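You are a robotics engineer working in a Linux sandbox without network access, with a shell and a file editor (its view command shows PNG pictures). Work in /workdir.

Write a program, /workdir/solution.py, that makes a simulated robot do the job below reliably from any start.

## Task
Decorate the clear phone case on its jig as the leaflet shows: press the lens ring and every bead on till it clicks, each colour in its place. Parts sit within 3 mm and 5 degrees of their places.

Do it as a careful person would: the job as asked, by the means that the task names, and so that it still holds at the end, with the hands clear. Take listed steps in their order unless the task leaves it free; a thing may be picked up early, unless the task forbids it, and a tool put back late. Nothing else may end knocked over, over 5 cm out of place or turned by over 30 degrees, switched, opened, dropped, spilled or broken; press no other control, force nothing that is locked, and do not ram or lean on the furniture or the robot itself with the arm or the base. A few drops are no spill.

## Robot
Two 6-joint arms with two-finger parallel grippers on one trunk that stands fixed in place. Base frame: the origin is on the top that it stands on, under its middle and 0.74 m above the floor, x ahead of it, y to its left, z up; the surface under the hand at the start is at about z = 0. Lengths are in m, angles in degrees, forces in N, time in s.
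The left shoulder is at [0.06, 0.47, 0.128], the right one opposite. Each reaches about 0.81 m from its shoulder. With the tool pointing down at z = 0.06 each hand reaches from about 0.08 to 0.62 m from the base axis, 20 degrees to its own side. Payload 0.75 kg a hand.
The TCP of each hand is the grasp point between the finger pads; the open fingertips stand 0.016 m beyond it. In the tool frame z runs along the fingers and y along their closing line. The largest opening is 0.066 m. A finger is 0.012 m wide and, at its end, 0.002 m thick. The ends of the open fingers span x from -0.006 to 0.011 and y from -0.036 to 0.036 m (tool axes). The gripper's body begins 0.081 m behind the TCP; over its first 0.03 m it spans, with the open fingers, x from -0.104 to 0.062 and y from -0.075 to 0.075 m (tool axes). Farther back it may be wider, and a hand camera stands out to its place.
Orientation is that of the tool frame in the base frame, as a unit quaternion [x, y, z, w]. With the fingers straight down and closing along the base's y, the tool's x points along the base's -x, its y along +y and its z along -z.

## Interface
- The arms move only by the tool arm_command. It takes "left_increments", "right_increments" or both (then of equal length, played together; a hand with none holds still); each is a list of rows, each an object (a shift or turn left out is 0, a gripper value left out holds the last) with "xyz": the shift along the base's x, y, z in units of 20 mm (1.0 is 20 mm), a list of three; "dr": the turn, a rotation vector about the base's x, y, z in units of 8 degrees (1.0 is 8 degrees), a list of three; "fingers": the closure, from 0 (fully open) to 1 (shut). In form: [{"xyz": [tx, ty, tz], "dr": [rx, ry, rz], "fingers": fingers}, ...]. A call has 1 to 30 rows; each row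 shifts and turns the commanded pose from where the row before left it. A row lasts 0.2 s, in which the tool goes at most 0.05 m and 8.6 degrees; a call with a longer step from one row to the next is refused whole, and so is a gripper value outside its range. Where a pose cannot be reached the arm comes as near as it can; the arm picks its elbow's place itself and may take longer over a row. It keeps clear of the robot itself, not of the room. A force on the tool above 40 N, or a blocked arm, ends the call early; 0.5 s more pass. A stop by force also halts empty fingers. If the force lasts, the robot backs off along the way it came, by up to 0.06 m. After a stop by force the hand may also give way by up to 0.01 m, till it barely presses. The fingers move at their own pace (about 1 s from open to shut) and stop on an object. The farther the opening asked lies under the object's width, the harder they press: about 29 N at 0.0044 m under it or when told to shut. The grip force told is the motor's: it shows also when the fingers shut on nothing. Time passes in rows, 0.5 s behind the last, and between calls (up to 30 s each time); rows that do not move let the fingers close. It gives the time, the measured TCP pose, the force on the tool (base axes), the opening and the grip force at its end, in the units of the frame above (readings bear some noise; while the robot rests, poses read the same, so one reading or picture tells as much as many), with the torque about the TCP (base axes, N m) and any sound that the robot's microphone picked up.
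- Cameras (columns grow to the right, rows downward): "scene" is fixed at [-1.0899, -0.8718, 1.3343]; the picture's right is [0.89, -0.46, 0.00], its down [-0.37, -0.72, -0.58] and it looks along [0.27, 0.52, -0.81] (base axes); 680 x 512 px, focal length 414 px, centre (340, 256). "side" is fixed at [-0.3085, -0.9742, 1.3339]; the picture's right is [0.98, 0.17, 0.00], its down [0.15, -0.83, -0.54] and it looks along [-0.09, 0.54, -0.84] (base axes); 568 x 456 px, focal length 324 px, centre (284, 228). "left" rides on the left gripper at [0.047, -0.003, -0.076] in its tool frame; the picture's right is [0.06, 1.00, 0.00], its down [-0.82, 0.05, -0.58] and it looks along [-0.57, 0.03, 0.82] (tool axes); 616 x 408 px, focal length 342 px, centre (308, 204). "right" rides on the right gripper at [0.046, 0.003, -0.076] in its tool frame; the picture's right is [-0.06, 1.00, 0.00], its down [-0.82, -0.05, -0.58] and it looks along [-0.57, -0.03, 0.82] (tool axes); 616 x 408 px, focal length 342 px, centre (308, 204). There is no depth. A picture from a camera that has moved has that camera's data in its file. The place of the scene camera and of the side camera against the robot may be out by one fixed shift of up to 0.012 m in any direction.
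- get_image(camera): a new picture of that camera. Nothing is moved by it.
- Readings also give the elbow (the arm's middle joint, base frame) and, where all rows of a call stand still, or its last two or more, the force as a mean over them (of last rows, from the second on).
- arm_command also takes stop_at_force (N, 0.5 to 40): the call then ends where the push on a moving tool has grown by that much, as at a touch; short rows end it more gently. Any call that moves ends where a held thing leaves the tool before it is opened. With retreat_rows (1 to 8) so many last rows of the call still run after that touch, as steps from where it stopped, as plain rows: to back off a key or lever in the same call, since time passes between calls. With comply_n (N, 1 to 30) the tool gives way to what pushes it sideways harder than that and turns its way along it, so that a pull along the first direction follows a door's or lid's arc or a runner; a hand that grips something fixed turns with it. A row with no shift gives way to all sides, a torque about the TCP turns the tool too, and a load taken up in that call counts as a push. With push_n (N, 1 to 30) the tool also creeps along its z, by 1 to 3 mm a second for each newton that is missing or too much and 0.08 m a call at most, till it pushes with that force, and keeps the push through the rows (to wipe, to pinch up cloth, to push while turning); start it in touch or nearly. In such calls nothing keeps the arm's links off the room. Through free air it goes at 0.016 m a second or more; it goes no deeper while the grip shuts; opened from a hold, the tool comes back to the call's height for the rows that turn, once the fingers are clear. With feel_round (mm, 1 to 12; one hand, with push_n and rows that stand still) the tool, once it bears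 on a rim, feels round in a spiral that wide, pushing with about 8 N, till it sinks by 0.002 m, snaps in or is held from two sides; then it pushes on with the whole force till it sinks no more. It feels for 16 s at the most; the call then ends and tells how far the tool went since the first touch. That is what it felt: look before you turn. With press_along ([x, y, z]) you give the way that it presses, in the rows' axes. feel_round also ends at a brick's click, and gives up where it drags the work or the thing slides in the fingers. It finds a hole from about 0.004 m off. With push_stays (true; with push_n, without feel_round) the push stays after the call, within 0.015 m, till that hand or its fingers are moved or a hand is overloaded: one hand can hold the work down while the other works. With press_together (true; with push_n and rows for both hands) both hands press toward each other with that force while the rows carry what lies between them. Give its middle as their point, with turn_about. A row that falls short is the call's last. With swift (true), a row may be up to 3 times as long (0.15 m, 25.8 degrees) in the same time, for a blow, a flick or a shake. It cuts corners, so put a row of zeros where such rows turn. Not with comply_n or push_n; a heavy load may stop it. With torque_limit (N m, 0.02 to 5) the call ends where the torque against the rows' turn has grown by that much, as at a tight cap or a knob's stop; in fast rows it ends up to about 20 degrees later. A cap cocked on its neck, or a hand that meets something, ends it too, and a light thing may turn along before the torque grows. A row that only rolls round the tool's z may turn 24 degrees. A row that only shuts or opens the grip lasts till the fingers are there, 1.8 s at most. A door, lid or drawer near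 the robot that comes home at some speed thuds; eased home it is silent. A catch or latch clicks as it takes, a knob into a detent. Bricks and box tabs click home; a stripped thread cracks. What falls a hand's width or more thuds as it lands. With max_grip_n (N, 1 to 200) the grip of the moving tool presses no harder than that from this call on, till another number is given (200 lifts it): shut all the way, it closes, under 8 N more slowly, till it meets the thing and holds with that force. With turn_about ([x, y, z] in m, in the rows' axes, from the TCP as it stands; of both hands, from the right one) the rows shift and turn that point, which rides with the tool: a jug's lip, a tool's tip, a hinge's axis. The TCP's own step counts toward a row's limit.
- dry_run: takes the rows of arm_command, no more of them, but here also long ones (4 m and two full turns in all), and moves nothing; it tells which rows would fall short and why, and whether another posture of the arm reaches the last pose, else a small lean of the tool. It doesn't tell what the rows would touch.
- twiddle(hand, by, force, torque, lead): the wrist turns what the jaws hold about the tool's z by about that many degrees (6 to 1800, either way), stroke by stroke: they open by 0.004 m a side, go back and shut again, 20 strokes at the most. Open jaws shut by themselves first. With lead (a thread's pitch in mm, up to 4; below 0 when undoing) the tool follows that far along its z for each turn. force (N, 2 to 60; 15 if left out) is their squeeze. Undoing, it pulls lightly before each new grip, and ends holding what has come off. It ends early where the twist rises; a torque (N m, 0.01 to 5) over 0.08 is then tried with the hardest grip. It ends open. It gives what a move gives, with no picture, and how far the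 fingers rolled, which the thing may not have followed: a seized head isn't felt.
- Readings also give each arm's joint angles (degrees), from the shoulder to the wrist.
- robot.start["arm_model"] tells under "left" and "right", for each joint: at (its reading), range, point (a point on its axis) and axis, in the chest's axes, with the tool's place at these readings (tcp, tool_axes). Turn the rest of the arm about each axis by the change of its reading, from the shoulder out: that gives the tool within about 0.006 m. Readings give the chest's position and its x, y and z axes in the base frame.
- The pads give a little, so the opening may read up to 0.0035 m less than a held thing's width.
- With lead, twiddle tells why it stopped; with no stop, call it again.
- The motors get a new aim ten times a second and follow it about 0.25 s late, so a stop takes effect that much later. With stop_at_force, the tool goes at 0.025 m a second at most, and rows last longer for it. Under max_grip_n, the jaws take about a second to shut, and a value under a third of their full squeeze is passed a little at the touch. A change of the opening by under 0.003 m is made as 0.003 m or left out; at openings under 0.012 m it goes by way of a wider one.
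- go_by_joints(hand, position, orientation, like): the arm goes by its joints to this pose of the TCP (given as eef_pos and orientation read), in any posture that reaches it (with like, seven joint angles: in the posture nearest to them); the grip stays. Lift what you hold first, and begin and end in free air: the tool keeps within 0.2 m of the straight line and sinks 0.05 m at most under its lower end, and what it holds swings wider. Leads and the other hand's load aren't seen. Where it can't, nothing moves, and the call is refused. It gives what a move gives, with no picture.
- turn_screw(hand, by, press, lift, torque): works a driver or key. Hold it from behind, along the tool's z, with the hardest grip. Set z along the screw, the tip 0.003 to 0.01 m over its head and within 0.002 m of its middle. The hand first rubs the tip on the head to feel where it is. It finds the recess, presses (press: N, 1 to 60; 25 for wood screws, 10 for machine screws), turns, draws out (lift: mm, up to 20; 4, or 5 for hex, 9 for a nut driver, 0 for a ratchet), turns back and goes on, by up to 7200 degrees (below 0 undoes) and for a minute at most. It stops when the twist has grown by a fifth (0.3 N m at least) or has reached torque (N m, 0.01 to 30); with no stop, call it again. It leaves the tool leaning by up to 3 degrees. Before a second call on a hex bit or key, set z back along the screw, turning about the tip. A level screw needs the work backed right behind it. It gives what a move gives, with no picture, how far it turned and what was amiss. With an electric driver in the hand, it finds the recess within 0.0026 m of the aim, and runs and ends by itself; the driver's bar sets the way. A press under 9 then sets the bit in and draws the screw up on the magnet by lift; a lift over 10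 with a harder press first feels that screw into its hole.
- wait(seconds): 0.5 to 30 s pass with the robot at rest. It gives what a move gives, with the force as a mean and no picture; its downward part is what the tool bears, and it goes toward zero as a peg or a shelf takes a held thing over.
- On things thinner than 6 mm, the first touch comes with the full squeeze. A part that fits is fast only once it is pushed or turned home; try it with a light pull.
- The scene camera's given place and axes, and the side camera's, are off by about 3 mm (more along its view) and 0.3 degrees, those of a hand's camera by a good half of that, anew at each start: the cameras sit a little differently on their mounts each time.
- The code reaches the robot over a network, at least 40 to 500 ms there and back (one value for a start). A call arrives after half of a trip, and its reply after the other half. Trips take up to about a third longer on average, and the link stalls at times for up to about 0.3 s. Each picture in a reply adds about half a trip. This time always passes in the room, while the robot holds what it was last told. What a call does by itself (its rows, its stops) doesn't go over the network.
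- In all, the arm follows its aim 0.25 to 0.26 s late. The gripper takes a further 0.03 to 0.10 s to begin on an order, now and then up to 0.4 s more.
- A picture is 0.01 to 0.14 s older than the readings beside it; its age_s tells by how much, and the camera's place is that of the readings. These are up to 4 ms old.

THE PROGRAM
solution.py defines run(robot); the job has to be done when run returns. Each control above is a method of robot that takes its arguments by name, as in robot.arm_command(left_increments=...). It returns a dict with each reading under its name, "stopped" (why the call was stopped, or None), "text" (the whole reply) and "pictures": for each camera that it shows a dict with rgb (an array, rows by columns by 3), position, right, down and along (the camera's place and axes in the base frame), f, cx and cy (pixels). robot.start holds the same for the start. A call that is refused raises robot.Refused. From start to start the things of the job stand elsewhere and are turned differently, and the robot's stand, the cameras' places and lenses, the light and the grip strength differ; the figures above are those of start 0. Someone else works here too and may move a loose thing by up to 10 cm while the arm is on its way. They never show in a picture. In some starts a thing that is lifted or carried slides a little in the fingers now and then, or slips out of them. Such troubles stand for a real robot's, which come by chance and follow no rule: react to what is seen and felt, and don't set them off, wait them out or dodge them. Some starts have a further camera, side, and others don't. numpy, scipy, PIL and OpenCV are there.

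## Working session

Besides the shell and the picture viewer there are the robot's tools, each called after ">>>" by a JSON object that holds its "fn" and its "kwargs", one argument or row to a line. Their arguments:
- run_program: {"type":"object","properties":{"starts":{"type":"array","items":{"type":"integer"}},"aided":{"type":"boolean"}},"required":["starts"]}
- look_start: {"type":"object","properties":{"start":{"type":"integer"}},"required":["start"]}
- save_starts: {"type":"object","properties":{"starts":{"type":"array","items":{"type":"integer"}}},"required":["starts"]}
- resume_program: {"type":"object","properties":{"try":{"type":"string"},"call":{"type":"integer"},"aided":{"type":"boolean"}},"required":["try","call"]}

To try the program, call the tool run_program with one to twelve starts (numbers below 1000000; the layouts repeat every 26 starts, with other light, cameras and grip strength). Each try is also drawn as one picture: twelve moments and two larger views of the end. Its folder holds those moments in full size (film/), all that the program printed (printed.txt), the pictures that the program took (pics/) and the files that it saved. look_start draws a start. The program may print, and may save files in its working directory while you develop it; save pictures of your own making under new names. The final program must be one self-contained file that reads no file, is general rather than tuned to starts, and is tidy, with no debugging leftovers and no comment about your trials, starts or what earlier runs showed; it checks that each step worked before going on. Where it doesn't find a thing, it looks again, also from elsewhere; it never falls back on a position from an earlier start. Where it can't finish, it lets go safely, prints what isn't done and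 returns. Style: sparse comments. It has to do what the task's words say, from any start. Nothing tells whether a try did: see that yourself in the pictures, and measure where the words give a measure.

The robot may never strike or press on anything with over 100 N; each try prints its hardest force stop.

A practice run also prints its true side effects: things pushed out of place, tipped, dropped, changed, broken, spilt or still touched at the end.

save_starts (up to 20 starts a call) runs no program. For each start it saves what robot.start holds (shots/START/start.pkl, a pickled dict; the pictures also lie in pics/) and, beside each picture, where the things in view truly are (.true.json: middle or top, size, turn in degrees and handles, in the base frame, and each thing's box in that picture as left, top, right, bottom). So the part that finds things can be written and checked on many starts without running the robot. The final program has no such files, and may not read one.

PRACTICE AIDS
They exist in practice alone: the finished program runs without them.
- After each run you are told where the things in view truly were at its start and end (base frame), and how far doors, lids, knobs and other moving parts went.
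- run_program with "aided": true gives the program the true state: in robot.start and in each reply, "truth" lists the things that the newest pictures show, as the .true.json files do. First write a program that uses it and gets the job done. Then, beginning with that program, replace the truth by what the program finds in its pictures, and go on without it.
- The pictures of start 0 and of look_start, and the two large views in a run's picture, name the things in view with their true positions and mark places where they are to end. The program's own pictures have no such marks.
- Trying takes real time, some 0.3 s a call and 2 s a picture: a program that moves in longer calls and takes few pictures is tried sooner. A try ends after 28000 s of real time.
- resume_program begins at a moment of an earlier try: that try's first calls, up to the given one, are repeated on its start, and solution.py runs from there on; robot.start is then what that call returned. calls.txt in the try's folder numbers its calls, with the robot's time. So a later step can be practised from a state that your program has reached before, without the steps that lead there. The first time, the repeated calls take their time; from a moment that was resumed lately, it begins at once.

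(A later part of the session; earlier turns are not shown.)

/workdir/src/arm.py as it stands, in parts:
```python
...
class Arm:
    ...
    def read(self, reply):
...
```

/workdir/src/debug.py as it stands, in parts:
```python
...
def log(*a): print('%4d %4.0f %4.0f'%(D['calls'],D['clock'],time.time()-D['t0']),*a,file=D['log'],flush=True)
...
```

```bash
cd /workdir && cat > summ.py <<'E'
import sys,glob,re
for d in sorted(glob.glob(f'/workdir/runs/{sys.argv[1]}*')):
    L=open(d+'/log.txt').read().split('\n'); c=lambda k:sum(k in l for l in L)
    print('#',d.split('/')[-1],L[-2][:70],'| pinch',c('PINCH'),'picks',c(' pick '),'wiggles',c('wiggle'),'presses',c('   press'))
    seen={}
    for l in L:
        if 'TROUBLE' in l or 'Error' in l or ('!' in l and "None ['heard: snap']" not in l) or 'False' in l or ' search' in l:
            k=re.sub(r'[\d.\- ]+','',l[15:])[:40]; seen[k]=seen.get(k,0)+1
            if seen[k]<=2: print(re.sub(' +',' ',l)[:int(sys.argv[2]) if len(sys.argv)>2 else 150])
    more={k:n for k,n in seen.items() if n>2}
    if more: print('   ',more)
E
python3 summ.py 016
```

```text
# 016_start0 1000 1627 1711 END ++++++++++++++++ | pinch 8 picks 28 wiggles 20 presses 20
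 91 152 165 ! stopped in row 2 (right hand): the force on the tool passed its limit at 40 N (the readings are from after the stop); the commanded pose
 91 152 165 TROUBLE press the right arm stopped short v33:0.97/1 v34:0.88/0 v35:0.86/0 v37 0.18 [-1.2 -0.6 0.4]
 106 186 210 sits the lens ring False v39 0.10 [-0.1 1.5 -1.8] 2
 180 299 337 TROUBLE travel there is no free way for the arm v50:0.91/87 v51:0.78/88 v51 0.39 [0.2 1. 2.8]
 647 1070 1117 ! stopped in row 3 (right hand): the force on the tool passed its limit at 44 N (the readings are from after the stop); the commanded p
 647 1070 1117 TROUBLE press the right arm stopped short v109:0.95/88 v110:0.87/90 v112 0.10 [-0. 0.1 1.6]
 663 1095 1144 sits red bead 10 from the lens end False v114 0.00 [0. 0. 0.] 0
 890 1440 1503 TROUBLE insert the part does not go in v140:0.95/89 v141:0.89/89 v142 0.69 [ 0.6 -0.3 0.2]
 906 1470 1532 sits red bead 14 from the lens end False v144 0.00 [0. 0. 0.] 0
# 016_start1  968 1768 1773 END ++++++++++++++++ | pinch 7 picks 31 wiggles 17 presses 17
 587 1091 1115 TROUBLE inspect the part is not where it was seen v102:0.90/90 v103:0.46/90 v104:0.33/90 v104 0.21 [-0.1 -0.6 5.9]
 589 1097 1120 search v105-105 [[132, 102, 6], [-206, 220, 6]]
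 604 1120 1138 TROUBLE travel there is no free way for the arm v106:0.93/90 v107:0.85/90 v108 0.90 [-0.1 -0.1 0. ]
 619 1148 1164 sits yellow bead 12 from the lens end False v110 0.07 [-3.3 -0.6 0.2] 0
 771 1417 1434 TROUBLE travel there is no free way for the arm v129:0.93/88 v130:0.84/87 v131 0.79 [-0. -0.2 0.1]
 787 1447 1464 sits green bead 15 from the lens end False v133 0.00 [0. 0. 0.] 0
 809 1487 1501 sits green bead 15 from the lens end False v138 0.00 [0. 0. 0.] 0
    {'TROUBLEtravelthereisnofreewayforthearmv:': 8, 'sitsgreenbeadfromthelensendFalsev[]': 7}
# 016_start12 1868 2732 2736 END ++++++++++++++++ | pinch 35 picks 51 wiggles 23 presses 29
 141 227 248 ! stopped in row 22 (right hand): the held thing left the tool; the commanded pose is now the measured one []
 141 227 248 TROUBLE travel the right arm stopped short v39:0.89/87 v40:0.64/89 v41 0.49 [-0.2 -0. 0.2]
 145 232 253 search v42-42 [[-213, -123, 6]]
 691 1035 1113 TROUBLE inspect the part is not where it was seen v99:0.92/88 v100:0.47/88 v101:0.32/88 v101 0.20 [-0.8 -0.4 6. ]
 693 1040 1117 search v102-102 [[-135, 170, 6], [127, 255, 6], [-193, 195, 6]]
1785 2600 2605 sits green bead 9 from the lens end False v257 0.00 [0. 0. 0.] 0
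1789 2605 2609 sits green bead 11 from the lens end False v259 0.00 [0. 0. 0.] 0
# 016_start2 1313 2406 2289 END ++++++++++++++++ | pinch 13 picks 44 wiggles 22 presses 17
 252 430 453 TROUBLE travel there is no free way for the arm v59:0.92/87 v60:0.84/89 v60 0.45 [0.5 0.9 2. ]
 482 836 867 TROUBLE travel there is no free way for the arm v88:0.94/89 v89:0.84/90 v90 0.92 [-0. -0.1 0. ]
 493 862 888 sits green bead 9 from the lens end False v92 0.00 [0. 0. 0.] 0
 617 1078 1090 sits green bead 11 from the lens end False v108 0.00 [0. 0. 0.] 0
 873 1563 1505 sits yellow bead 12 from the lens end False v159 0.04 [-2.1 1.3 1.6] 1
 902 1620 1555 sits yellow bead 12 from the lens end False v164 0.05 [-2. 1.2 1.5] 1
1108 2036 1930 TROUBLE fetch the fingers cannot get at the part v202:0.79/137 v203:0.71/46 v204:0.67/44 v204 0.40 [0.6 0.3 5.2]
1114 2049 1941 TROUBLE fetch the fingers cannot get at the part v205:0.90/45 v206:0.71/44 v207:0.58/45 v207 0.44 [-0.2 0.1 2.3]
    {'TROUBLEtravelthereisnofreewayforthearmv:': 21, 'sitsgreenbeadfromthelensendFalsev[]': 11, 'sitsyellowbeadfromthelensendFalsev[]': 9, 'TROUBLEfetchthefingerscannotgetatthepart': 6}
# 016_start3  981 1708 1682 END ++++++++++-++--- | pinch 5 picks 32 wiggles 14 presses 15
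 189 313 347 TROUBLE inspect the part is not where it was seen v47:0.74/94 v48:0.50/88 v49:0.35/88 v49 0.21 [-1.4 -0.1 5. ]
 191 318 352 search v50-50 [[92, -298, 6], [-23, 175, 20], [98, 184, 14], [-52, 258, 6], [-79, -332, 6]]
 577 994 1033 TROUBLE travel there is no free way for the arm v99:0.93/88 v100:0.77/88 v101 0.86 [-0.3 0.1 0.1]
 590 1014 1051 sits red bead 10 from the lens end False v103 0.00 [0. 0. 0.] 0
 603 1035 1068 TROUBLE travel there is no free way for the arm v104:0.95/87 v105:0.79/89 v106 0.84 [-0. -0.1 0.1]
 613 1052 1083 sits red bead 10 from the lens end False v108 0.00 [0. 0. 0.] 0
 823 1400 1395 sits yellow bead 12 from the lens end False v151 0.00 [0. 0. 0.] 0
 848 1449 1436 sits yellow bead 12 from the lens end False v156 0.00 [0. 0. 0.] 0
 979 1699 1674 TROUBLE travel there is no free way for the arm v180 0.16 [0.1 0.5 1.1]
 979 1699 1674 TROUBLE travel there is no free way for the arm v180 0.16 [0.1 0.5 1.1]
    {'TROUBLEtravelthereisnofreewayforthearmv:': 15, 'sitsredbeadfromthelensendFalsev[]': 8, 'sitsyellowbeadfromthelensendFalsev[]': 6, 'TROUBLEtravelthereisnofreewayforthearmv[': 31}
# 016_start4  748 1431 1474 END ++++++++++++++++ | pinch 6 picks 25 wiggles 17 presses 19
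 160 308 314 TROUBLE travel there is no free way for the arm v47:0.89/88 v48:0.75/90 v48 0.47 [0.3 0.8 3. ]
 363 698 716 TROUBLE pick the part has moved v76:0.87/88 v77:0.64/92 v78 0.32 [-0.1 0.4 0.1]
 366 703 720 search v79-79 [[55, -75, 6]]
 556 1069 1083 TROUBLE travel there is no free way for the arm v108:0.85/89 v109:0.64/91 v110 0.83 [-0.1 -0.3 0.1]
 709 1351 1389 sits yellow bead 12 from the lens end False v129 0.00 [0. 0. 0.] 0
    {'TROUBLEtravelthereisnofreewayforthearmv:': 11}
# 016_start5  607 1099 1123 END ++++++++-------- | pinch 3 picks 14 wiggles 12 presses 14
 286 548 561 ! stopped in row 1 (left hand): the force on the tool passed its limit at 43 N (the readings are from after the stop); the commanded pose
 286 548 561 TROUBLE settle the left arm stopped short v57:0.89/89 v58:0.77/89 v59 0.77 [0.3 0.7 0.1]
 451 813 847 sits green bead 5 from the lens end False v75 0.11 [-3.3 -2.3 2. ] 3
 473 844 879 ! stopped in row 1 (left hand): the force on the tool passed its limit at 42 N (the readings are from after the stop); the commanded pose
 473 844 879 TROUBLE settle the left arm stopped short v76:0.89/89 v77:0.74/92 v78 0.80 [-0.5 -0.2 -0.1]
 555 1009 1032 TROUBLE inspect the part is not where it was seen v91:0.00/90 v91 0.00 [0. 0. 0.]
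 557 1013 1036 search v92-92 [[-171, -264, 6]]
 607 1099 1121 ! None ['left hand out of reach, approached as far as the arm can: row 1 (row 1: the arm is stretched; short by 0.004 m and 1.0 degrees
 607 1099 1121 TROUBLE travel the left arm stopped short v97:0.88/85 v98:0.77/89 v98 0.34 [-0.2 0.1 4.7]
 607 1099 1121 TROUBLE recover a straight move is out of reach v97:0.88/85 v98:0.77/89 v98 0.34 [-0.2 0.1 4.7]
 607 1099 1121 TROUBLE recover a straight move is out of reach v97:0.88/85 v98:0.77/89 v98 0.34 [-0.2 0.1 4.7]
 607 1099 1122 TROUBLE travel a straight move is out of reach v97:0.88/85 v98:0.77/89 v98 0.34 [-0.2 0.1 4.7]
 607 1099 1123 TROUBLE travel a straight move is out of reach v97:0.88/85 v98:0.77/89 v98 0.34 [-0.2 0.1 4.7]
    {'TROUBLErecoverastraightmoveisoutofreachv': 80}
# 016_start7  770 1302 1326 END ++++++++++++++++ | pinch 8 picks 25 wiggles 18 presses 13
 458 749 773 TROUBLE travel there is no free way for the arm v82:0.91/88 v83:0.78/89 v83 0.49 [0.2 1. 2.6]
```

```bash
cd /workdir && cat build.sh && wc -l src/*.py && cat src/kin.py src/arm.py
```

```text
#!/bin/sh
# build.sh final | build.sh <limit>  (debug build; 0 = all seats)
cd /workdir
cat src/kin.py src/arm.py src/case.py src/bead.py src/bench.py src/plan.py src/job.py > solution.py
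if [ "$1" != final ]; then cat src/debug.py >> solution.py; echo "LIMIT=${1:-0}" >> solution.py; fi
python3 -c "exec(open('solution.py').read())"
  232 src/arm.py
  208 src/bead.py
  176 src/bench.py
  101 src/case.py
   73 src/debug.py
   54 src/exp1.py
   43 src/exp2.py
   45 src/exp3.py
   23 src/exp3b.py
   66 src/exp4.py
   11 src/exp4a.py
   42 src/exp5.py
  120 src/exp6.py
  472 src/job.py
   83 src/kin.py
  150 src/plan.py
 1899 total
import contextlib
import functools
import itertools
import re

import cv2
import numpy as np
from scipy.optimize import least_squares
from scipy.spatial.transform import Rotation

DEG = np.pi / 180
UP = np.array([0.0, 0.0, 1.0])
UPPER, FORE, HAND = np.array([0.05955, 0.0, 0.3]), 0.3, 0.19974
FLANGE = np.array([[0.0, 0, 1], [0, 1, 0], [-1, 0, 0]])


def rx(a):
    c, s = np.cos(a), np.sin(a)
    return np.array([[1, 0, 0], [0, c, -s], [0, s, c]])


def ry(a):
    c, s = np.cos(a), np.sin(a)
    return np.array([[c, 0, s], [0, 1, 0], [-s, 0, c]])


def rz(a):
    c, s = np.cos(a), np.sin(a)
    return np.array([[c, -s, 0], [s, c, 0], [0, 0, 1]])


def rotvec(R):
    return Rotation.from_matrix(R).as_rotvec()


def rotmat(w):
    return cv2.Rodrigues(np.asarray(w, float))[0]


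def unit(v):
    return np.asarray(v, float) / np.linalg.norm(v)


def wrap(a):
    return (a + np.pi) % (2 * np.pi) - np.pi


def attitude(heading, tilt):
    """Tool axes with the camera facing `heading`; a positive tilt swings the fingers that way."""
    return rz(heading) @ ry(-tilt) @ np.diag([-1.0, 1, -1])


def forward(shoulder, q):
    A = rz(q[0]) @ ry(q[1])
    B = A @ ry(q[2] - np.pi / 2)
    R = B @ rx(q[3]) @ ry(q[4]) @ rx(q[5]) @ FLANGE
    return shoulder + A @ UPPER + FORE * B[:, 0] + HAND * R[:, 2], R


def inverse(shoulder, p, R):
    w = p - HAND * R[:, 2] - shoulder
    r, upper = np.hypot(w[0], w[1]), np.linalg.norm(UPPER)
    c = (w @ w - upper ** 2 - FORE ** 2) / (2 * upper * FORE)
    if abs(c) > 1:
        return None
    bend, crook = np.arccos(c), np.arctan2(UPPER[0], UPPER[2])
    q0 = np.arctan2(w[1], w[0])
    q1 = np.arctan2(r, w[2]) - np.arctan2(FORE * np.sin(bend), upper + FORE * c) - crook
    q2 = bend + crook
    W = (rz(q0) @ ry(q1 + q2 - np.pi / 2)).T @ R @ FLANGE.T
    return np.array([q0, q1, q2, np.arctan2(W[1, 0], -W[2, 0]), np.arccos(np.clip(W[0, 0], -1, 1)),
                     np.arctan2(W[0, 1], W[0, 2])])


def jacobian(q):
    A = rz(q[0]) @ ry(q[1])
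    B = A @ ry(q[2] - np.pi / 2)
    p, R = forward(0, q)
    shoulder, elbow = np.zeros(3), A @ UPPER
    wrist = elbow + FORE * B[:, 0]
    axes = np.array([UP, A[:, 1], A[:, 1], B[:, 0], (B @ rx(q[3]))[:, 1], R[:, 2]])
    pivots = np.array([shoulder, shoulder, elbow, wrist, wrist, wrist])
    return np.vstack([np.cross(axes, p - pivots).T, axes.T])


LOWER = np.array([-170, -60, 22, -150, 14, -170]) * DEG
HIGHER = np.array([170, 66, 165, 150, 121, 170]) * DEG
STIFFNESS = np.array([43, 265, 227, 78, 37, 10.4])
FRICTION = np.array([0.14, 1.05, 0.38, 0.1, 0.17, 0.18]) * DEG
DROOP = np.array([0, -2.25, -1.0, -0.55, -0.3, 0.18]) * DEG
WIDE, TIP = 0.066, np.array([0.0035, 0.0, 0.016])
# Spread of the calibration: joint zeros, base shift, base tilt, camera shift, camera turn.
SPREAD = np.r_[np.array([2, 1, 1, 5, 3, 4]) * DEG, 0.03, 0.03, 0.005, [0.6 * DEG] * 2,
               [0.002] * 3, [0.2 * DEG] * 3]


class Trouble(Exception):
    """A step did not work out and may be tried again."""


class View:
    """A hand camera's picture with the joint angles it was taken at."""

    def __init__(self, arm, picture):
        self.arm, self.raw, self.width = arm, picture["rgb"], arm.width
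        self.f, self.centre = picture["f"], np.array([picture["cx"], picture["cy"]]) - 0.5
        R = camera_axes(picture) @ arm.mount_axes.T
        self.q = inverse(arm.shoulder, picture["position"] - R @ arm.mount, R)
        if self.q is None:
            self.q = arm.q
        self.refresh()

    def refresh(self):
        self.rgb = np.minimum(self.raw * self.arm.balance, 255 * self.arm.balance.min()).astype(np.float32)
        (self.eye, self.axes), self.tool = self.arm.camera(self.q), self.arm.pose(self.q)

    def project(self, points):
        local = (points - self.eye) @ self.axes
        return self.f * local[..., :2] / np.maximum(local[..., 2:], 1e-3) + self.centre

    def rays(self, pixels):
        d = np.c_[(np.reshape(pixels, (-1, 2)) - self.centre) / self.f, np.ones(np.size(pixels) // 2)]
        return d @ self.axes.T / np.linalg.norm(d, axis=1, keepdims=True)

    def ground(self, pixels, z):
        d = self.rays(pixels)
        return self.eye + d * (z - self.eye[2]) / np.minimum(d[:, 2:], -1e-3)


def camera_axes(picture):
    return Rotation.from_matrix(np.c_[picture["right"], picture["down"], picture["along"]]).as_matrix()


class Arm:
    """One arm: its calibrated kinematics and a servo that makes up for friction and droop."""

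    def __init__(self, robot, name):
        start = robot.start
        self.robot, self.name, self.side = robot, name, 1 if name == "left" else -1
        self.shoulder = np.round(np.add(start["arm_model"][name]["point"][1], start["chest position"]), 3)
        self.cal, self.balance, self.clicks, self.failed = np.zeros(len(SPREAD)), np.ones(3), 0, []
        self.trim, self.lean, self.adrift = np.zeros(6), np.zeros(6), False
        self.read(start)
        p, R = forward(self.shoulder, self.q)
        picture = start["pictures"][name]
        self.mount, self.mount_axes = R.T @ (picture["position"] - p), R.T @ camera_axes(picture)
        self.rebase()

    def read(self, reply):
        n = self.name
        R = Rotation.from_quat(reply[n + "_orientation"]).as_matrix()
        self.q = inverse(self.shoulder, np.array(reply[n + "_eef_pos"]), R)
        if self.q is None:
            flip = -self.side
            self.q = np.delete(reply[n + "_joint angles"], 2) * [flip, 1, 1, flip, 1, flip] * DEG
        self.width = reply[n + "_width"]
        self.listen(reply)

    def listen(self, reply):
        self.clicks += bool(re.search("heard:.*(snap|click)", reply.get("text", "")))

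    def rebase(self):
        """Reckon the standing order from where the arm rests."""
        self.order = self.q + self.droop(self.q) + self.trim + FRICTION * self.lean

    def droop(self, q):
        axes, (p, R) = jacobian(q)[3:].T, forward(self.shoulder, q)
        elbow = rz(q[0]) @ ry(q[1]) @ UPPER
        load = p - (HAND - 0.05) * R[:, 2] - self.shoulder
        levers = np.array([load, load + 0.7 * elbow, load - elbow, R[:, 2], R[:, 2], R[:, 0]])
        return DROOP * np.sum(axes * np.cross(levers, -UP), axis=1)

    def pose(self, q=None, cal=None):
        cal = self.cal if cal is None else cal
        p, R = forward(0, (self.q if q is None else q) + cal[:6])
        tilt = rx(cal[9]) @ ry(cal[10])
        return self.shoulder + cal[6:9] + tilt @ p, tilt @ R

    def camera(self, q, cal=None):
        cal = self.cal if cal is None else cal
        p, R = self.pose(q, cal)
        return p + R @ (self.mount + cal[11:14]), R @ rotmat(cal[14:17]) @ self.mount_axes

    def joints(self, p, R, slack=0.0):
        """Joint readings that put the tool truly at this pose, or None if it is out of reach."""
        tilt = rx(self.cal[9]) @ ry(self.cal[10])
        q = inverse(0, tilt.T @ (p - self.shoulder - self.cal[6:9]), tilt.T @ R)
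        if q is None:
            return None
        q = q - self.cal[:6]
        return q if np.all(q > LOWER - slack) and np.all(q < HIGHER + slack) else None

    @contextlib.contextmanager
    def trying(self, p, R):
        """Remember this pose if the step goes wrong, so that the next plan is a different one."""
        self.failed.append((p, R))
        yield
        self.failed.pop()

    def look(self):
        """A picture, taken once the arm has come to rest."""
        for _ in range(4):
            reply = self.robot.get_image(camera=self.name)
            self.listen(reply)
            view = View(self, reply["pictures"][self.name])
            drift, self.q = np.linalg.norm(view.eye - self.camera(self.q)[0]), view.q
            if drift < 0.001:
                break
        return view

    def send(self, orders, opening=None):
        rows, (p, R) = [], forward(self.shoulder, self.order)
        for order in orders:
            p1, R1 = forward(self.shoulder, order)
            shift, turn = (p1 - p) / 0.02, rotvec(R1 @ R.T) / (8 * DEG)
            n = int(max(np.linalg.norm(shift) / 2.4, np.linalg.norm(turn) / 1.05)) + 1
            rows += [{"xyz": (shift / n).tolist(), "dr": (turn / n).tolist()} for _ in range(n)]
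            p, R = p1, R1
        if opening is not None:
            rows[0]["fingers"] = float(np.clip(1 - opening / WIDE, 0, 1))
        self.order = orders[-1]
        for i in range(0, len(rows), 30):
            reply = self.robot.arm_command(**{self.name + "_increments": rows[i:i + 30]})
            self.read(reply)
            if reply["stopped"] or "out of reach" in reply["text"]:
                self.lean, self.adrift = np.zeros(6), True
                self.rebase()
                raise Trouble(f"the {self.name} arm stopped short")

    def follow(self, path, opening=None):
        orders, last = [], self.q
        for q in path:
            self.lean = np.clip(self.lean + (q - last) / (0.05 * DEG), -1, 1)
            orders.append(q + self.droop(q) + self.trim + FRICTION * self.lean)
            last = q
        self.send(orders + orders[-1:] * 2, opening)
        if self.adrift:
            self.rebase()
            self.adrift = False

    def between(self, a, b, pace=0.03):
        n = 1
        while True:
            path = np.linspace(a, b, n + 1)
            poses = [forward(0, q) for q in path]
            need = max(max(np.linalg.norm(v[0] - u[0]) / pace, np.linalg.norm(v[1] - u[1]) / (11 * DEG))
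                       for u, v in zip(poses, poses[1:]))
            if need <= 1:
                return list(path[1:])
            n = int(n * need) + 1

    def glide(self, p, R, pace=0.008):
        """Move in a straight line."""
        p0, R0 = self.pose()
        turn = rotvec(R @ R0.T)
        n = int(max(np.linalg.norm(p - p0) / pace, np.linalg.norm(turn) / (4 * DEG))) + 1
        path = [self.joints(p0 + (p - p0) * t, rotmat(turn * t) @ R0, 3 * DEG) for t in np.arange(1, n + 1) / n]
        if any(q is None for q in path) or np.abs(np.diff([self.q] + path, axis=0)).max() > 30 * DEG:
            raise Trouble("a straight move is out of reach")
        self.follow(path)

    def at(self, point):
        p, R = self.pose()
        return p + R @ point

    def jacobian(self, point):
        J = jacobian(self.q + self.cal[:6])
        J[:3] += np.cross(J[3:].T, self.pose()[1] @ point).T
        return J

    def error(self, goal, R, point):
        return np.r_[goal - self.at(point), rotvec(R @ self.pose()[1].T)]

    def nudge(self, goal, R, point, slack):
        """One correction of a point of the tool, made mostly with the joints that run lightly."""
        weight = 1 / np.r_[slack, [1.5 * DEG] * 3]
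        A = np.vstack([self.jacobian(point) * weight[:, None], np.eye(6) / (2 * DEG)])
        step = np.linalg.lstsq(A, np.r_[self.error(goal, R, point) * weight, np.zeros(6)], rcond=None)[0]
        aim = self.q + step
        self.lean = np.clip(step / (0.06 * DEG), -1, 1)
        self.send([aim + self.droop(aim) + self.trim + 0.85 * FRICTION * self.lean])
        self.trim = np.clip(self.trim + 0.5 * np.clip(aim - self.q, -0.4 * DEG, 0.4 * DEG), -3 * DEG, 3 * DEG)

    def settle(self, goal, R, point, slack=(0.0005, 0.0005, 0.001), tries=10):
        for attempt in range(tries + 1):
            error = self.error(goal, R, point)
            if np.all(np.abs(error[:3]) < slack) and np.linalg.norm(error[3:]) < 2 * DEG or attempt == tries:
                return np.linalg.norm(error[:3])
            self.nudge(goal, R, point, np.array(slack))

    def wiggle(self, goal, point, radius, rows=16):
        """Lower a point of the tool to the goal in small circles, so that what it holds finds its seat."""
        J, shift = self.jacobian(point), goal - self.at(point)
        moves, orders = np.linalg.inv(J)[:, :3], []
        self.lean = np.clip(moves @ shift / (0.3 * DEG), -1, 1) * (0, 1, 1, 0, 0, 0)
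        for k in range(1, rows + 1):
            swing = rz(k * 72 * DEG)[:, 0] * (k < rows)
            q = self.q + moves @ (shift * (1, 1, 0.3 * min(k / 3, 1) + 0.7 * k / rows) + radius * swing)
            drag = J[:3].T @ swing * 1.5 * k / rows / STIFFNESS
            orders.append(q + self.droop(q) + self.trim + FRICTION * self.lean + drag)
        self.send(orders + orders[-1:])

    def press(self, point, forces):
        """Bear straight down on a point of the tool, harder and harder until something clicks."""
        rest, clicks, last = self.order, self.clicks, 0
        for force in forces:
            per_newton = self.jacobian(point)[2] / STIFFNESS
            self.send([rest - per_newton * f for f in np.r_[np.arange(last + 2, force, 2), force, force]])
            last = force
            if self.clicks > clicks:
                break
        self.send([(self.order + rest) / 2, rest])

    def grip(self, opening):
        self.send([self.order] * 4, opening)
```

```bash
cd /workdir && cat src/job.py
```

```text
SIGHT = unit([-0.33, 0, 0.94])
# Calibration views as (heading, side to look from, tilt, distance).
CALIBRATION = [(0, 0, 5, 0.25), (-50, 0, 10, 0.22), (-100, -50, 25, 0.2), (-140, 0, 35, 0.18), (-30, -70, 35, 0.2),
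               (0, 0, 35, 0.17), (40, 60, 30, 0.22), (100, 20, 15, 0.16), (140, 0, 35, 0.2)]
SURVEY = [(-0.13, 0.08), (0, 0.08), (0.12, 0.08), (0.12, 0.28), (0, 0.28), (-0.13, 0.28)]


class Job:
    def __init__(self, robot):
        self.robot, self.random = robot, np.random.default_rng(0)
        self.arms = [Arm(robot, "left"), Arm(robot, "right")]
        self.first_views = {arm: View(arm, robot.start["pictures"][arm.name]) for arm in self.arms}
        self.bench, self.case, self.loose, self.seats = Bench([arm.shoulder for arm in self.arms]), None, [], []
        self.held = self.picked_as = self.lost_at = None
        self.update_relief()

    @property
    def arm(self):
        return self.arms[0]

    def update_relief(self, without=None):
        heights = self.bench.heights.copy()
        for part in self.loose:
            if part is not without:
                part.draw(heights, 0.002)
        for seat in self.seats:
            if seat.filled and seat is not without:
                seat.home.draw(heights, 0)
        self.relief = Relief(heights)

    # Moving

    def use(self, arm):
        if arm is not self.arm:
            self.park()
            self.arms.reverse()

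    def park(self):
        self.travel(self.arm.joints(np.array([0.27, self.arm.side * 0.5, 0.25]), attitude(0, 0)))

    def headroom(self, p, R, opening, least):
        """The lowest place above this pose where the gripper is clear of everything."""
        for rise in np.arange(least, 0.085, 0.01):
            if self.relief.clear(p + rise * UP, R, opening, 0.022):
                break
        return p + rise * UP

    def rise(self, least=0.0):
        p, R = self.arm.pose()
        above = self.headroom(p, R, self.arm.width, least)
        if above[2] > p[2]:
            self.arm.glide(above, R)

    def travel(self, goal, opening=None):
        arm = self.arm
        if not self.relief.clear(*arm.pose(), arm.width, 0.012):
            self.rise()
        for lift in (0, 4, 8, 14, 25):
            raised = np.array([0, -lift * DEG, 0, 0, 0, 0])
            stops = [arm.q, arm.q + raised, goal + raised, goal] if lift else [arm.q, goal]
            path = [q for a, b in zip(stops, stops[1:]) for q in arm.between(a, b, 0.02 if self.held else 0.03)]
            if all(self.relief.clear(*arm.pose(q), width, 0.015)
                   for q in path[:-1] for width in (arm.width, opening or 0)):
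                return arm.follow(path, opening)
        raise Trouble("there is no free way for the arm")

    def come_over(self, p, R, opening=None, least=0.025):
        above = self.headroom(p, R, self.arm.width if opening is None else opening, least)
        goal = self.arm.joints(above, R, 3 * DEG)
        if goal is None:
            raise Trouble("the way down is out of reach")
        self.travel(goal, opening)

    # Looking

    def look_at(self, target, distance, sides=(UP,), earlier=()):
        """A view of the target from near one of these sides, and from another side than the earlier views."""
        arm, options = self.arm, []
        for lean, azimuth in [(0, 0), *itertools.product((18, 35, 50), range(0, 360, 30))]:
            swing = rotmat(rz(azimuth * DEG) @ (0, lean * DEG, 0))
            way = swing[:, 2]
            cost = 4 * np.arccos(min(np.max(np.dot(sides, way)), 1)) + 3 * self.relief.hides(target, way)
            cost += 10 * any(way @ unit(view.eye - target) > np.cos(32 * DEG) for view in earlier)
            for heading in range(0, 360, 30):
                R = swing @ attitude(heading * DEG, np.arcsin(SIGHT[0]))
                p = target - R @ (arm.mount + SIGHT * distance)
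                q = arm.joints(p, R, -4 * DEG)
                if q is not None:
                    options.append((cost + 0.4 * np.linalg.norm((q - arm.q) * (2, 2, 2, 1, 1, 0.7)), q, p, R))
        for _, q, p, R in sorted(options, key=lambda option: option[0]):
            if self.relief.clear(p, R, WIDE, 0.02):
                self.travel(q, WIDE)
                return arm.look()
        raise Trouble("there is no place to look from")

    def find_case(self):
        for y in (0, -0.12, 0.12, -0.24, 0.22):
            target, views = np.array([0.32, y, PLATE]), []
            for _ in range(4):
                views.append(self.look_at(target, 0.26, earlier=views[1:]))
                matches = match_lattice(views[-1].ground(dark_spots(views[-1].rgb), PLATE))
                if not matches or matches[0][0] < 7:
                    break
                _, centre, yaw, _ = matches[0]
                if sole_match(matches, 13):
                    return Case(centre, yaw)
                target = np.r_[centre, PLATE]
        raise Trouble("the phone case is not to be seen")

    def calibrate(self, loose):
        """Learn the arm's true kinematics from views of the case's holes."""
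        arm, views, sightings, errors = self.arm, [], [], []
        for count, (heading, azimuth, tilt, distance) in enumerate(CALIBRATION * 2):
            again = count // len(CALIBRATION)
            if again and len(sightings) >= 6 and max(errors) < 1:
                break
            target = self.case.world((0, 0), PLATE)
            outward = np.arctan2(*(target - arm.shoulder)[1::-1])
            for more in np.array([0, 10, 20]) + 5 * again:
                R = (rotmat(rz(outward) @ (0, -more * DEG, 0))
                     @ rotmat(rz(outward - arm.side * azimuth * DEG) @ (0, -tilt * DEG, 0))
                     @ attitude(outward - arm.side * (heading + 20 * again) * DEG, 0))
                p = target - R @ (arm.mount + SIGHT * distance)
                q = arm.joints(p, R)
                if q is not None and self.relief.clear(p, R, WIDE, 0.02):
                    break
            else:
                continue
            self.travel(q)
            views.append(arm.look())
            sighting = self.case.sight(views[-1])
            if sighting:
                sightings.append(sighting)
                errors = self.case.calibrate(arm, sightings, loose)
            while len(sightings) > 4 and max(errors) > 1:
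                del sightings[np.argmax(errors)]
                errors = self.case.calibrate(arm, sightings, loose)
        if len(sightings) < 5:
            raise Trouble(f"the {arm.name} camera cannot make out the case's holes")
        arm.balance = white_balance(views)
        views.append(self.first_views[arm])
        for view in views:
            view.refresh()
        return views

    def read_leaflet(self, views):
        patterns = [tuple(pattern) for pattern in map(read_pattern, views) if pattern]
        for y, z in itertools.product((0, 0.1, -0.1, 0.2, -0.2), (0.06, 0.12)):
            if any(patterns.count(pattern) > 1 for pattern in patterns):
                break
            pattern = read_pattern(self.look_at(self.case.world((0.15 + 0.7 * z, y), z), 0.24, [unit((-1, 0, 1))]))
            patterns += [tuple(pattern)] if pattern else []
        if not patterns:
            raise Trouble("the leaflet cannot be read")
        return max(patterns, key=patterns.count)

    def prepare(self):
        views, survey = [], []
        for arm in self.arms[::-1]:
            self.use(arm)
            loose = self.case is None
            self.case = self.case or self.find_case()
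            views += self.calibrate(loose)
            survey += [self.look_at(self.case.world((x, y * arm.side), 0), 0.28) for x, y in SURVEY]
        self.seats = [Seat("ring", self.case.world(LENS, LENS_FLOOR), "the lens ring")]
        self.take_in(survey, views)
        for n, (hole, colour) in enumerate(zip(HOLES, self.read_leaflet(views))):
            self.seats.append(Seat(colour, self.case.world(hole, PLATE), f"{colour} bead {n + 1} from the lens end"))

    def take_in(self, views, others=()):
        self.bench.note([*views, *others])
        self.bench.rebuild(self.case)
        for view in views:
            self.spot(view)
        self.update_relief()

    def parts_in(self, view, shown):
        lens, found = self.seats[0], []
        for colour, pixel, radius, area in colour_blobs(view):
            centre = self.bench.hit(view, pixel, RADIUS)
            if centre is None:
                continue
            scale = (centre - view.eye) @ view.axes[:, 2] / view.f
            # The phone shows yellow through the case's sides and round its lens.
            on_phone = view.ground(pixel, 0.027)[0]
            outside = self.case.outside(on_phone) if colour == "yellow" else 1
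            if outside < 0.0035 and min(centre[2], level(self.bench.heights, on_phone)) < PLATE - 0.001:
                continue
            if 0.0055 < radius * scale < 0.009 if outside < 0.012 else (
                    0.0035 < radius * scale < 0.009 and area * scale ** 2 < 6e-4):
                found.append((colour, centre))
        if not lens.filled:
            for strength, point in ring_spots(view):
                top = self.bench.hit(view, view.project(point), RING_HEIGHT)
                if strength > 0.37 and top is not None and np.linalg.norm(np.cross(
                        unit(top - view.eye), lens.home.centre - top)) > 0.007:
                    found.append(("ring", top - UP * RING_HEIGHT / 2))
        for kind, centre in found:
            part = Part(kind, centre, blur(view, centre) + 0.004 * (not sample(shown, view.project(centre))))
            if unit(view.eye - centre)[2] > 0.6 and not self.seated(part):
                yield part

    def seated(self, part):
        return any(seat.filled and np.linalg.norm(seat.home.centre - part.centre) < 0.008 for seat in self.seats)

    def spot(self, view):
        """Bring the list of loose parts up to date with what this view shows."""
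        shown = cv2.erode(unhidden(view), np.ones((31, 31)), borderValue=0)
        fresh, unseen = list(self.parts_in(view, shown)), list(self.loose)
        pairs = [(np.linalg.norm((old.centre - new.centre)[:2]), old, new)
                 for old in unseen for new in fresh if old.kind == new.kind]
        for gap, old, new in sorted(pairs, key=lambda pair: pair[0]):
            if old in unseen and new in fresh and gap < old.radius + old.blur + new.blur:
                unseen.remove(old)
                fresh.remove(new)
                if new.blur < old.blur or gap > old.blur + new.blur:
                    old.centre, old.blur = new.centre, new.blur
        for part in unseen:
            way = unit(view.eye - part.centre)
            if way[2] > 0.88 and sample(shown, view.project(part.centre)) and part.kind != "ring":
                self.loose.remove(part)
        self.loose += fresh

    def nearer_arm(self, point):
        return min(self.arms, key=lambda arm: np.linalg.norm(point - arm.shoulder) - 0.06 * (arm is self.arm))

    def search(self, kind):
        """Look for missing parts of this kind: first where one was lost, and if none is left, all over the bench."""
        wanted = sum(seat.home.kind == kind and not seat.filled for seat in self.seats)
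        targets = []
        if self.lost_at is not None:
            targets += [(wanted, self.lost_at * (1, 1, 0) + rz(n * 120 * DEG) @ (-0.08 * (n > 0), 0, 0)) for n in range(4)]
        outskirts = [(-0.24, 0.1), (-0.22, 0.3), (-0.08, 0.42), (0.1, 0.42), (0.22, 0.3), (0, 0)]
        for places, side in itertools.product((SURVEY, outskirts), (self.arm.side, -self.arm.side)):
            targets += [(1, self.case.world((x, y * side) + self.random.uniform(-0.03, 0.03, 2), 0)) for x, y in places]
        self.lost_at = None
        for enough, target in targets:
            if sum(part.kind == kind for part in self.loose) >= enough:
                break
            self.use(self.nearer_arm(target))
            with contextlib.suppress(Trouble):
                self.take_in([self.look_at(target, 0.28)])

    def inspect(self, part):
        """Find out exactly how the part lies."""
        self.use(self.nearer_arm(part.centre))
        views = [self.look_at(part.centre, 0.17)]
        self.spot(views[0])
        fit = fit_ring if part.kind == "ring" else functools.partial(fit_bead, part.kind)
        base, axis, score = fit(views, part.centre)
        while score > 0.3 and len(views) < 3:
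            across = frame(axis)[:, 0]
            turns = (0, 180) if part.kind != "ring" and len(views) == 1 else range(0, 360, 30)
            sides = [unit(rz(turn * DEG) @ across + UP) for turn in turns]
            views.append(self.look_at(part.centre, 0.17, sides, views))
            base, axis, score = fit(views, part.centre)
            if abs(axis[2]) < 0.1 and score > 0.62:
                break
        self.forget(part)
        if score < 0.45 or self.seated(part.put(base, axis)):
            raise Trouble("the part is not where it was seen")
        self.loose = [other for other in self.loose if np.linalg.norm(other.centre - part.centre) > 0.009] + [part]
        if abs(axis[2]) < 0.1 or axis[2] > 0.997:
            part.axis = UP if axis[2] > 0.5 else unit(axis * (1, 1, 0))
            sag = min(np.array([0, WOOD, SHEET, JIG, PLATE]) - part.solid()[:, 2].min() - PEG * (
                part.kind != "ring" and axis[2] > 0.5), key=abs)
            part.centre = part.centre + UP * 0.7 * sag * (abs(sag) < 0.0025)
        part.blur, self.lost_at = 0.001, None

    def forget(self, part):
        self.loose, self.lost_at = [other for other in self.loose if other is not part], part.centre

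    def sits(self, seat, views):
        home = seat.home
        base, axis, score = track_part(views, home.kind, home.base, UP, 0.002, (0.002, 0.08), True)
        return score > 0.4 and np.linalg.norm(base - home.base) < 0.003 and axis[2] > 0.98

    def check(self, seat):
        self.use(self.nearer_arm(seat.home.centre))
        views = [self.look_at(seat.home.centre, 0.17)]
        views.append(self.look_at(seat.home.centre, 0.17, earlier=views))
        seat.filled, seat.tried = self.sits(seat, views), False
        seat.clicked &= seat.filled
        self.spot(views[0])
        self.update_relief()

    # Handling

    def pick(self, part, arm, p, R, opening):
        self.use(arm)
        self.come_over(p, R, opening)
        arm.glide(p + 0.022 * UP, R)
        base, axis, score = track_part([arm.look()], part.kind, part.base, part.axis, 0.003,
                                       (np.diag([0.002, 0.002, 0.0004]), 0.015), part.axis[2] > 0.9)
        if score < 0.35 or np.linalg.norm(base - part.base) > 0.0035:
            self.forget(part)
            raise Trouble("the part has moved")
        p = p + base - part.base
        part.put(base, part.axis)
        arm.glide(p + 0.008 * UP, R, 0.005)
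        arm.settle(p + R @ TIP + 0.005 * UP, R, TIP, (0.0012, 0.0012, 0.004), 5)
        if arm.settle(p + R @ TIP, R, TIP, (0.0007, 0.0007, 0.0007)) > 0.003:
            raise Trouble("the fingers do not get down to the part")
        arm.grip(0)
        self.forget(part)
        if not -0.0035 < arm.width - 2 * part.radius < 0.006:
            arm.grip(opening)
            raise Trouble("the fingers missed the part")
        held = part.seen_from(*arm.pose())
        if abs(held.axis[1]) < 0.25:
            held.centre, held.axis = held.centre * (1, 0, 1), unit(held.axis * (1, 0, 1))
        self.held, self.picked_as, self.lost_at = held, R, None
        self.rise(0.03)

    def check_grip(self):
        """Follow the held part in case it has slid in the fingers."""
        held, view = self.held, self.arm.look()
        if self.arm.width < 2 * held.radius - 0.004:
            raise Trouble("the part has left the fingers")
        part, fits = held.moved(*view.tool), []
        ray = unit(part.centre - view.eye)
        spread = 0.001 * np.eye(3) - 0.0008 * np.outer(ray, ray), 0.04
        for x, z in itertools.product((0, -0.003, 0.003), (0, 0.003)):
            guess = part.base + view.tool[1] @ (x, 0, z)
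            base, axis, score = track_part([view], held.kind, guess, part.axis, 0.002, spread)
            fits.append((score + 0.08 * (x == z == 0), base, axis))
        self.held = part.put(*max(fits, key=lambda fit: fit[0])[1:]).seen_from(*view.tool)

    def insert(self, seat):
        arm, home = self.arm, seat.home.base
        clicks, seat.tried = arm.clicks, True
        for radii in ((0.0012, 0.002, 0.002), (0.002, 0.003, 0.004)):
            plan = seating(arm, self.relief, self.held, seat)
            if not plan:
                break
            self.come_over(*plan[1:])
            self.check_grip()
            point, R = self.held.base, rotmat(np.cross(plan[2] @ self.held.axis, UP)) @ plan[2]
            if not np.isfinite(reach_cost(arm, self.relief, home + 0.002 * UP - R @ point, R, (arm.width,))):
                continue
            for radius in radii:
                mouth = home + (PEG + 0.0025) * UP
                arm.glide(mouth + 0.002 * UP - R @ point, R, 0.005)
                arm.settle(mouth, R, point, (0.0005, 0.0005, 0.0012), 8)
                arm.wiggle(home - 0.0015 * UP, point, radius)
                if arm.at(point)[2] < home[2] + PEG - 0.002:
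                    if arm.clicks == clicks:
                        arm.press(point, (8, 13, 17))
                    seat.filled = seat.clicked = arm.clicks > clicks
                    return self.release(0.005)
            arm.failed.append(plan[1:])
            self.rise(0.02)
        raise Trouble("the part does not go in")

    def release(self, gap):
        self.arm.grip(self.arm.width + 0.001 + gap)
        self.held = None
        self.rise(0.03)

    def lay_down(self, seat):
        arm, pose = self.arm, plan_rest(self.arm, self.relief, self.held, self.picked_as, seat)
        if not pose:
            raise Trouble("there is no bare spot for the part")
        p, R = pose
        self.come_over(p, R)
        arm.glide(p + 0.003 * UP, R, 0.005)
        arm.settle(p + R @ TIP, R, TIP, (0.004, 0.004, 0.0006), 6)
        self.loose.append(self.held.moved(*arm.pose()))
        self.loose[-1].blur, self.loose[-1].misses = 0.01, -1
        self.release(0.012)

    def press_home(self, seat):
        self.update_relief(seat)
        plan = plan_press(self.arms, self.relief, seat)
        self.update_relief()
        if not plan:
            raise Trouble("the fingers cannot get at the part")
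        _, arm, point, goal, R, opening = plan
        self.use(arm)
        self.come_over(goal - R @ point, R, opening)
        arm.glide(goal + 0.006 * UP - R @ point, R, 0.005)
        arm.settle(goal + 0.004 * UP, R, point)
        clicks = arm.clicks
        arm.glide(goal - 0.001 * UP - R @ point, R, 0.002)
        seat.presses += 1
        arm.press(point, (12, 18, 23, 27, 31, 34, 37)[:3 + seat.presses])
        seat.clicked = arm.clicks > clicks
        self.rise(0.03)

    def fetch(self, seat):
        kind = seat.home.kind
        self.search(kind)
        parts = [part for part in self.loose if part.kind == kind]
        if not parts:
            raise Trouble("no such part is to be seen")
        part = min(parts, key=lambda part: part.misses + np.linalg.norm(part.centre - self.arm.shoulder))
        part.misses += 1
        self.inspect(part)
        self.update_relief(part)
        plan = direct = plan_transfer(self.arms, self.relief, part, seat)
        if not direct or direct[0] > 7:
            plan = plan_pinch(self.arms, self.relief, part) or direct
        if not plan:
            raise Trouble("the fingers cannot get at the part")
        with plan[1].trying(*plan[2:4]):
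            self.pick(part, *plan[1:])
        if plan is direct:
            self.insert(seat)
        else:
            self.lay_down(seat)

    def recover(self, seat):
        """Get the hand clear and empty."""
        arm = self.arm
        if self.held:
            arm.grip(0)
            if arm.width < 2 * self.held.radius - 0.004:
                self.held, self.lost_at = None, arm.at(TIP)
        self.rise(0.02 * arm.adrift)
        if self.held:
            self.lay_down(seat)

    def fill(self, seat, attempts):
        for _ in range(attempts):
            try:
                self.update_relief()
                self.recover(seat)
                if seat.clicked:
                    return
                if seat.tried:
                    self.check(seat)
                if seat.filled:
                    seat.tried = True
                    self.press_home(seat)
                else:
                    self.fetch(seat)
            except (Trouble, self.robot.Refused) as trouble:
                print(f"{seat.name}: {trouble}")

    def review(self):
        """See that every part is still in its place."""
        middle = self.case.world((0, 0), PLATE)
        self.use(self.nearer_arm(middle))
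        views = [self.look_at(self.case.world((x, 0), PLATE), 0.2) for x in (0.035, -0.035)]
        for seat in self.seats:
            if not any(self.sits(seat, [view]) for view in views):
                self.check(seat)

    def finish(self):
        for step in (self.update_relief, lambda: self.recover(self.seats[-1] if self.seats else None),
                     lambda: self.held and self.release(0.01), self.park):
            with contextlib.suppress(Trouble, self.robot.Refused):
                step()


def run(robot):
    job = Job(robot)
    try:
        job.prepare()
        for _ in range(3):
            for seat in job.seats:
                job.fill(seat, 10)
            job.review()
            if all(seat.clicked for seat in job.seats):
                break
    except (Trouble, robot.Refused) as trouble:
        print("Stopped:", trouble)
    job.finish()
    left = [seat.name for seat in job.seats if not seat.clicked] if len(job.seats) > 1 else ["the whole job"]
    print("Not done: " + ", ".join(left) if left else "The ring and all beads have clicked into their places.")
```

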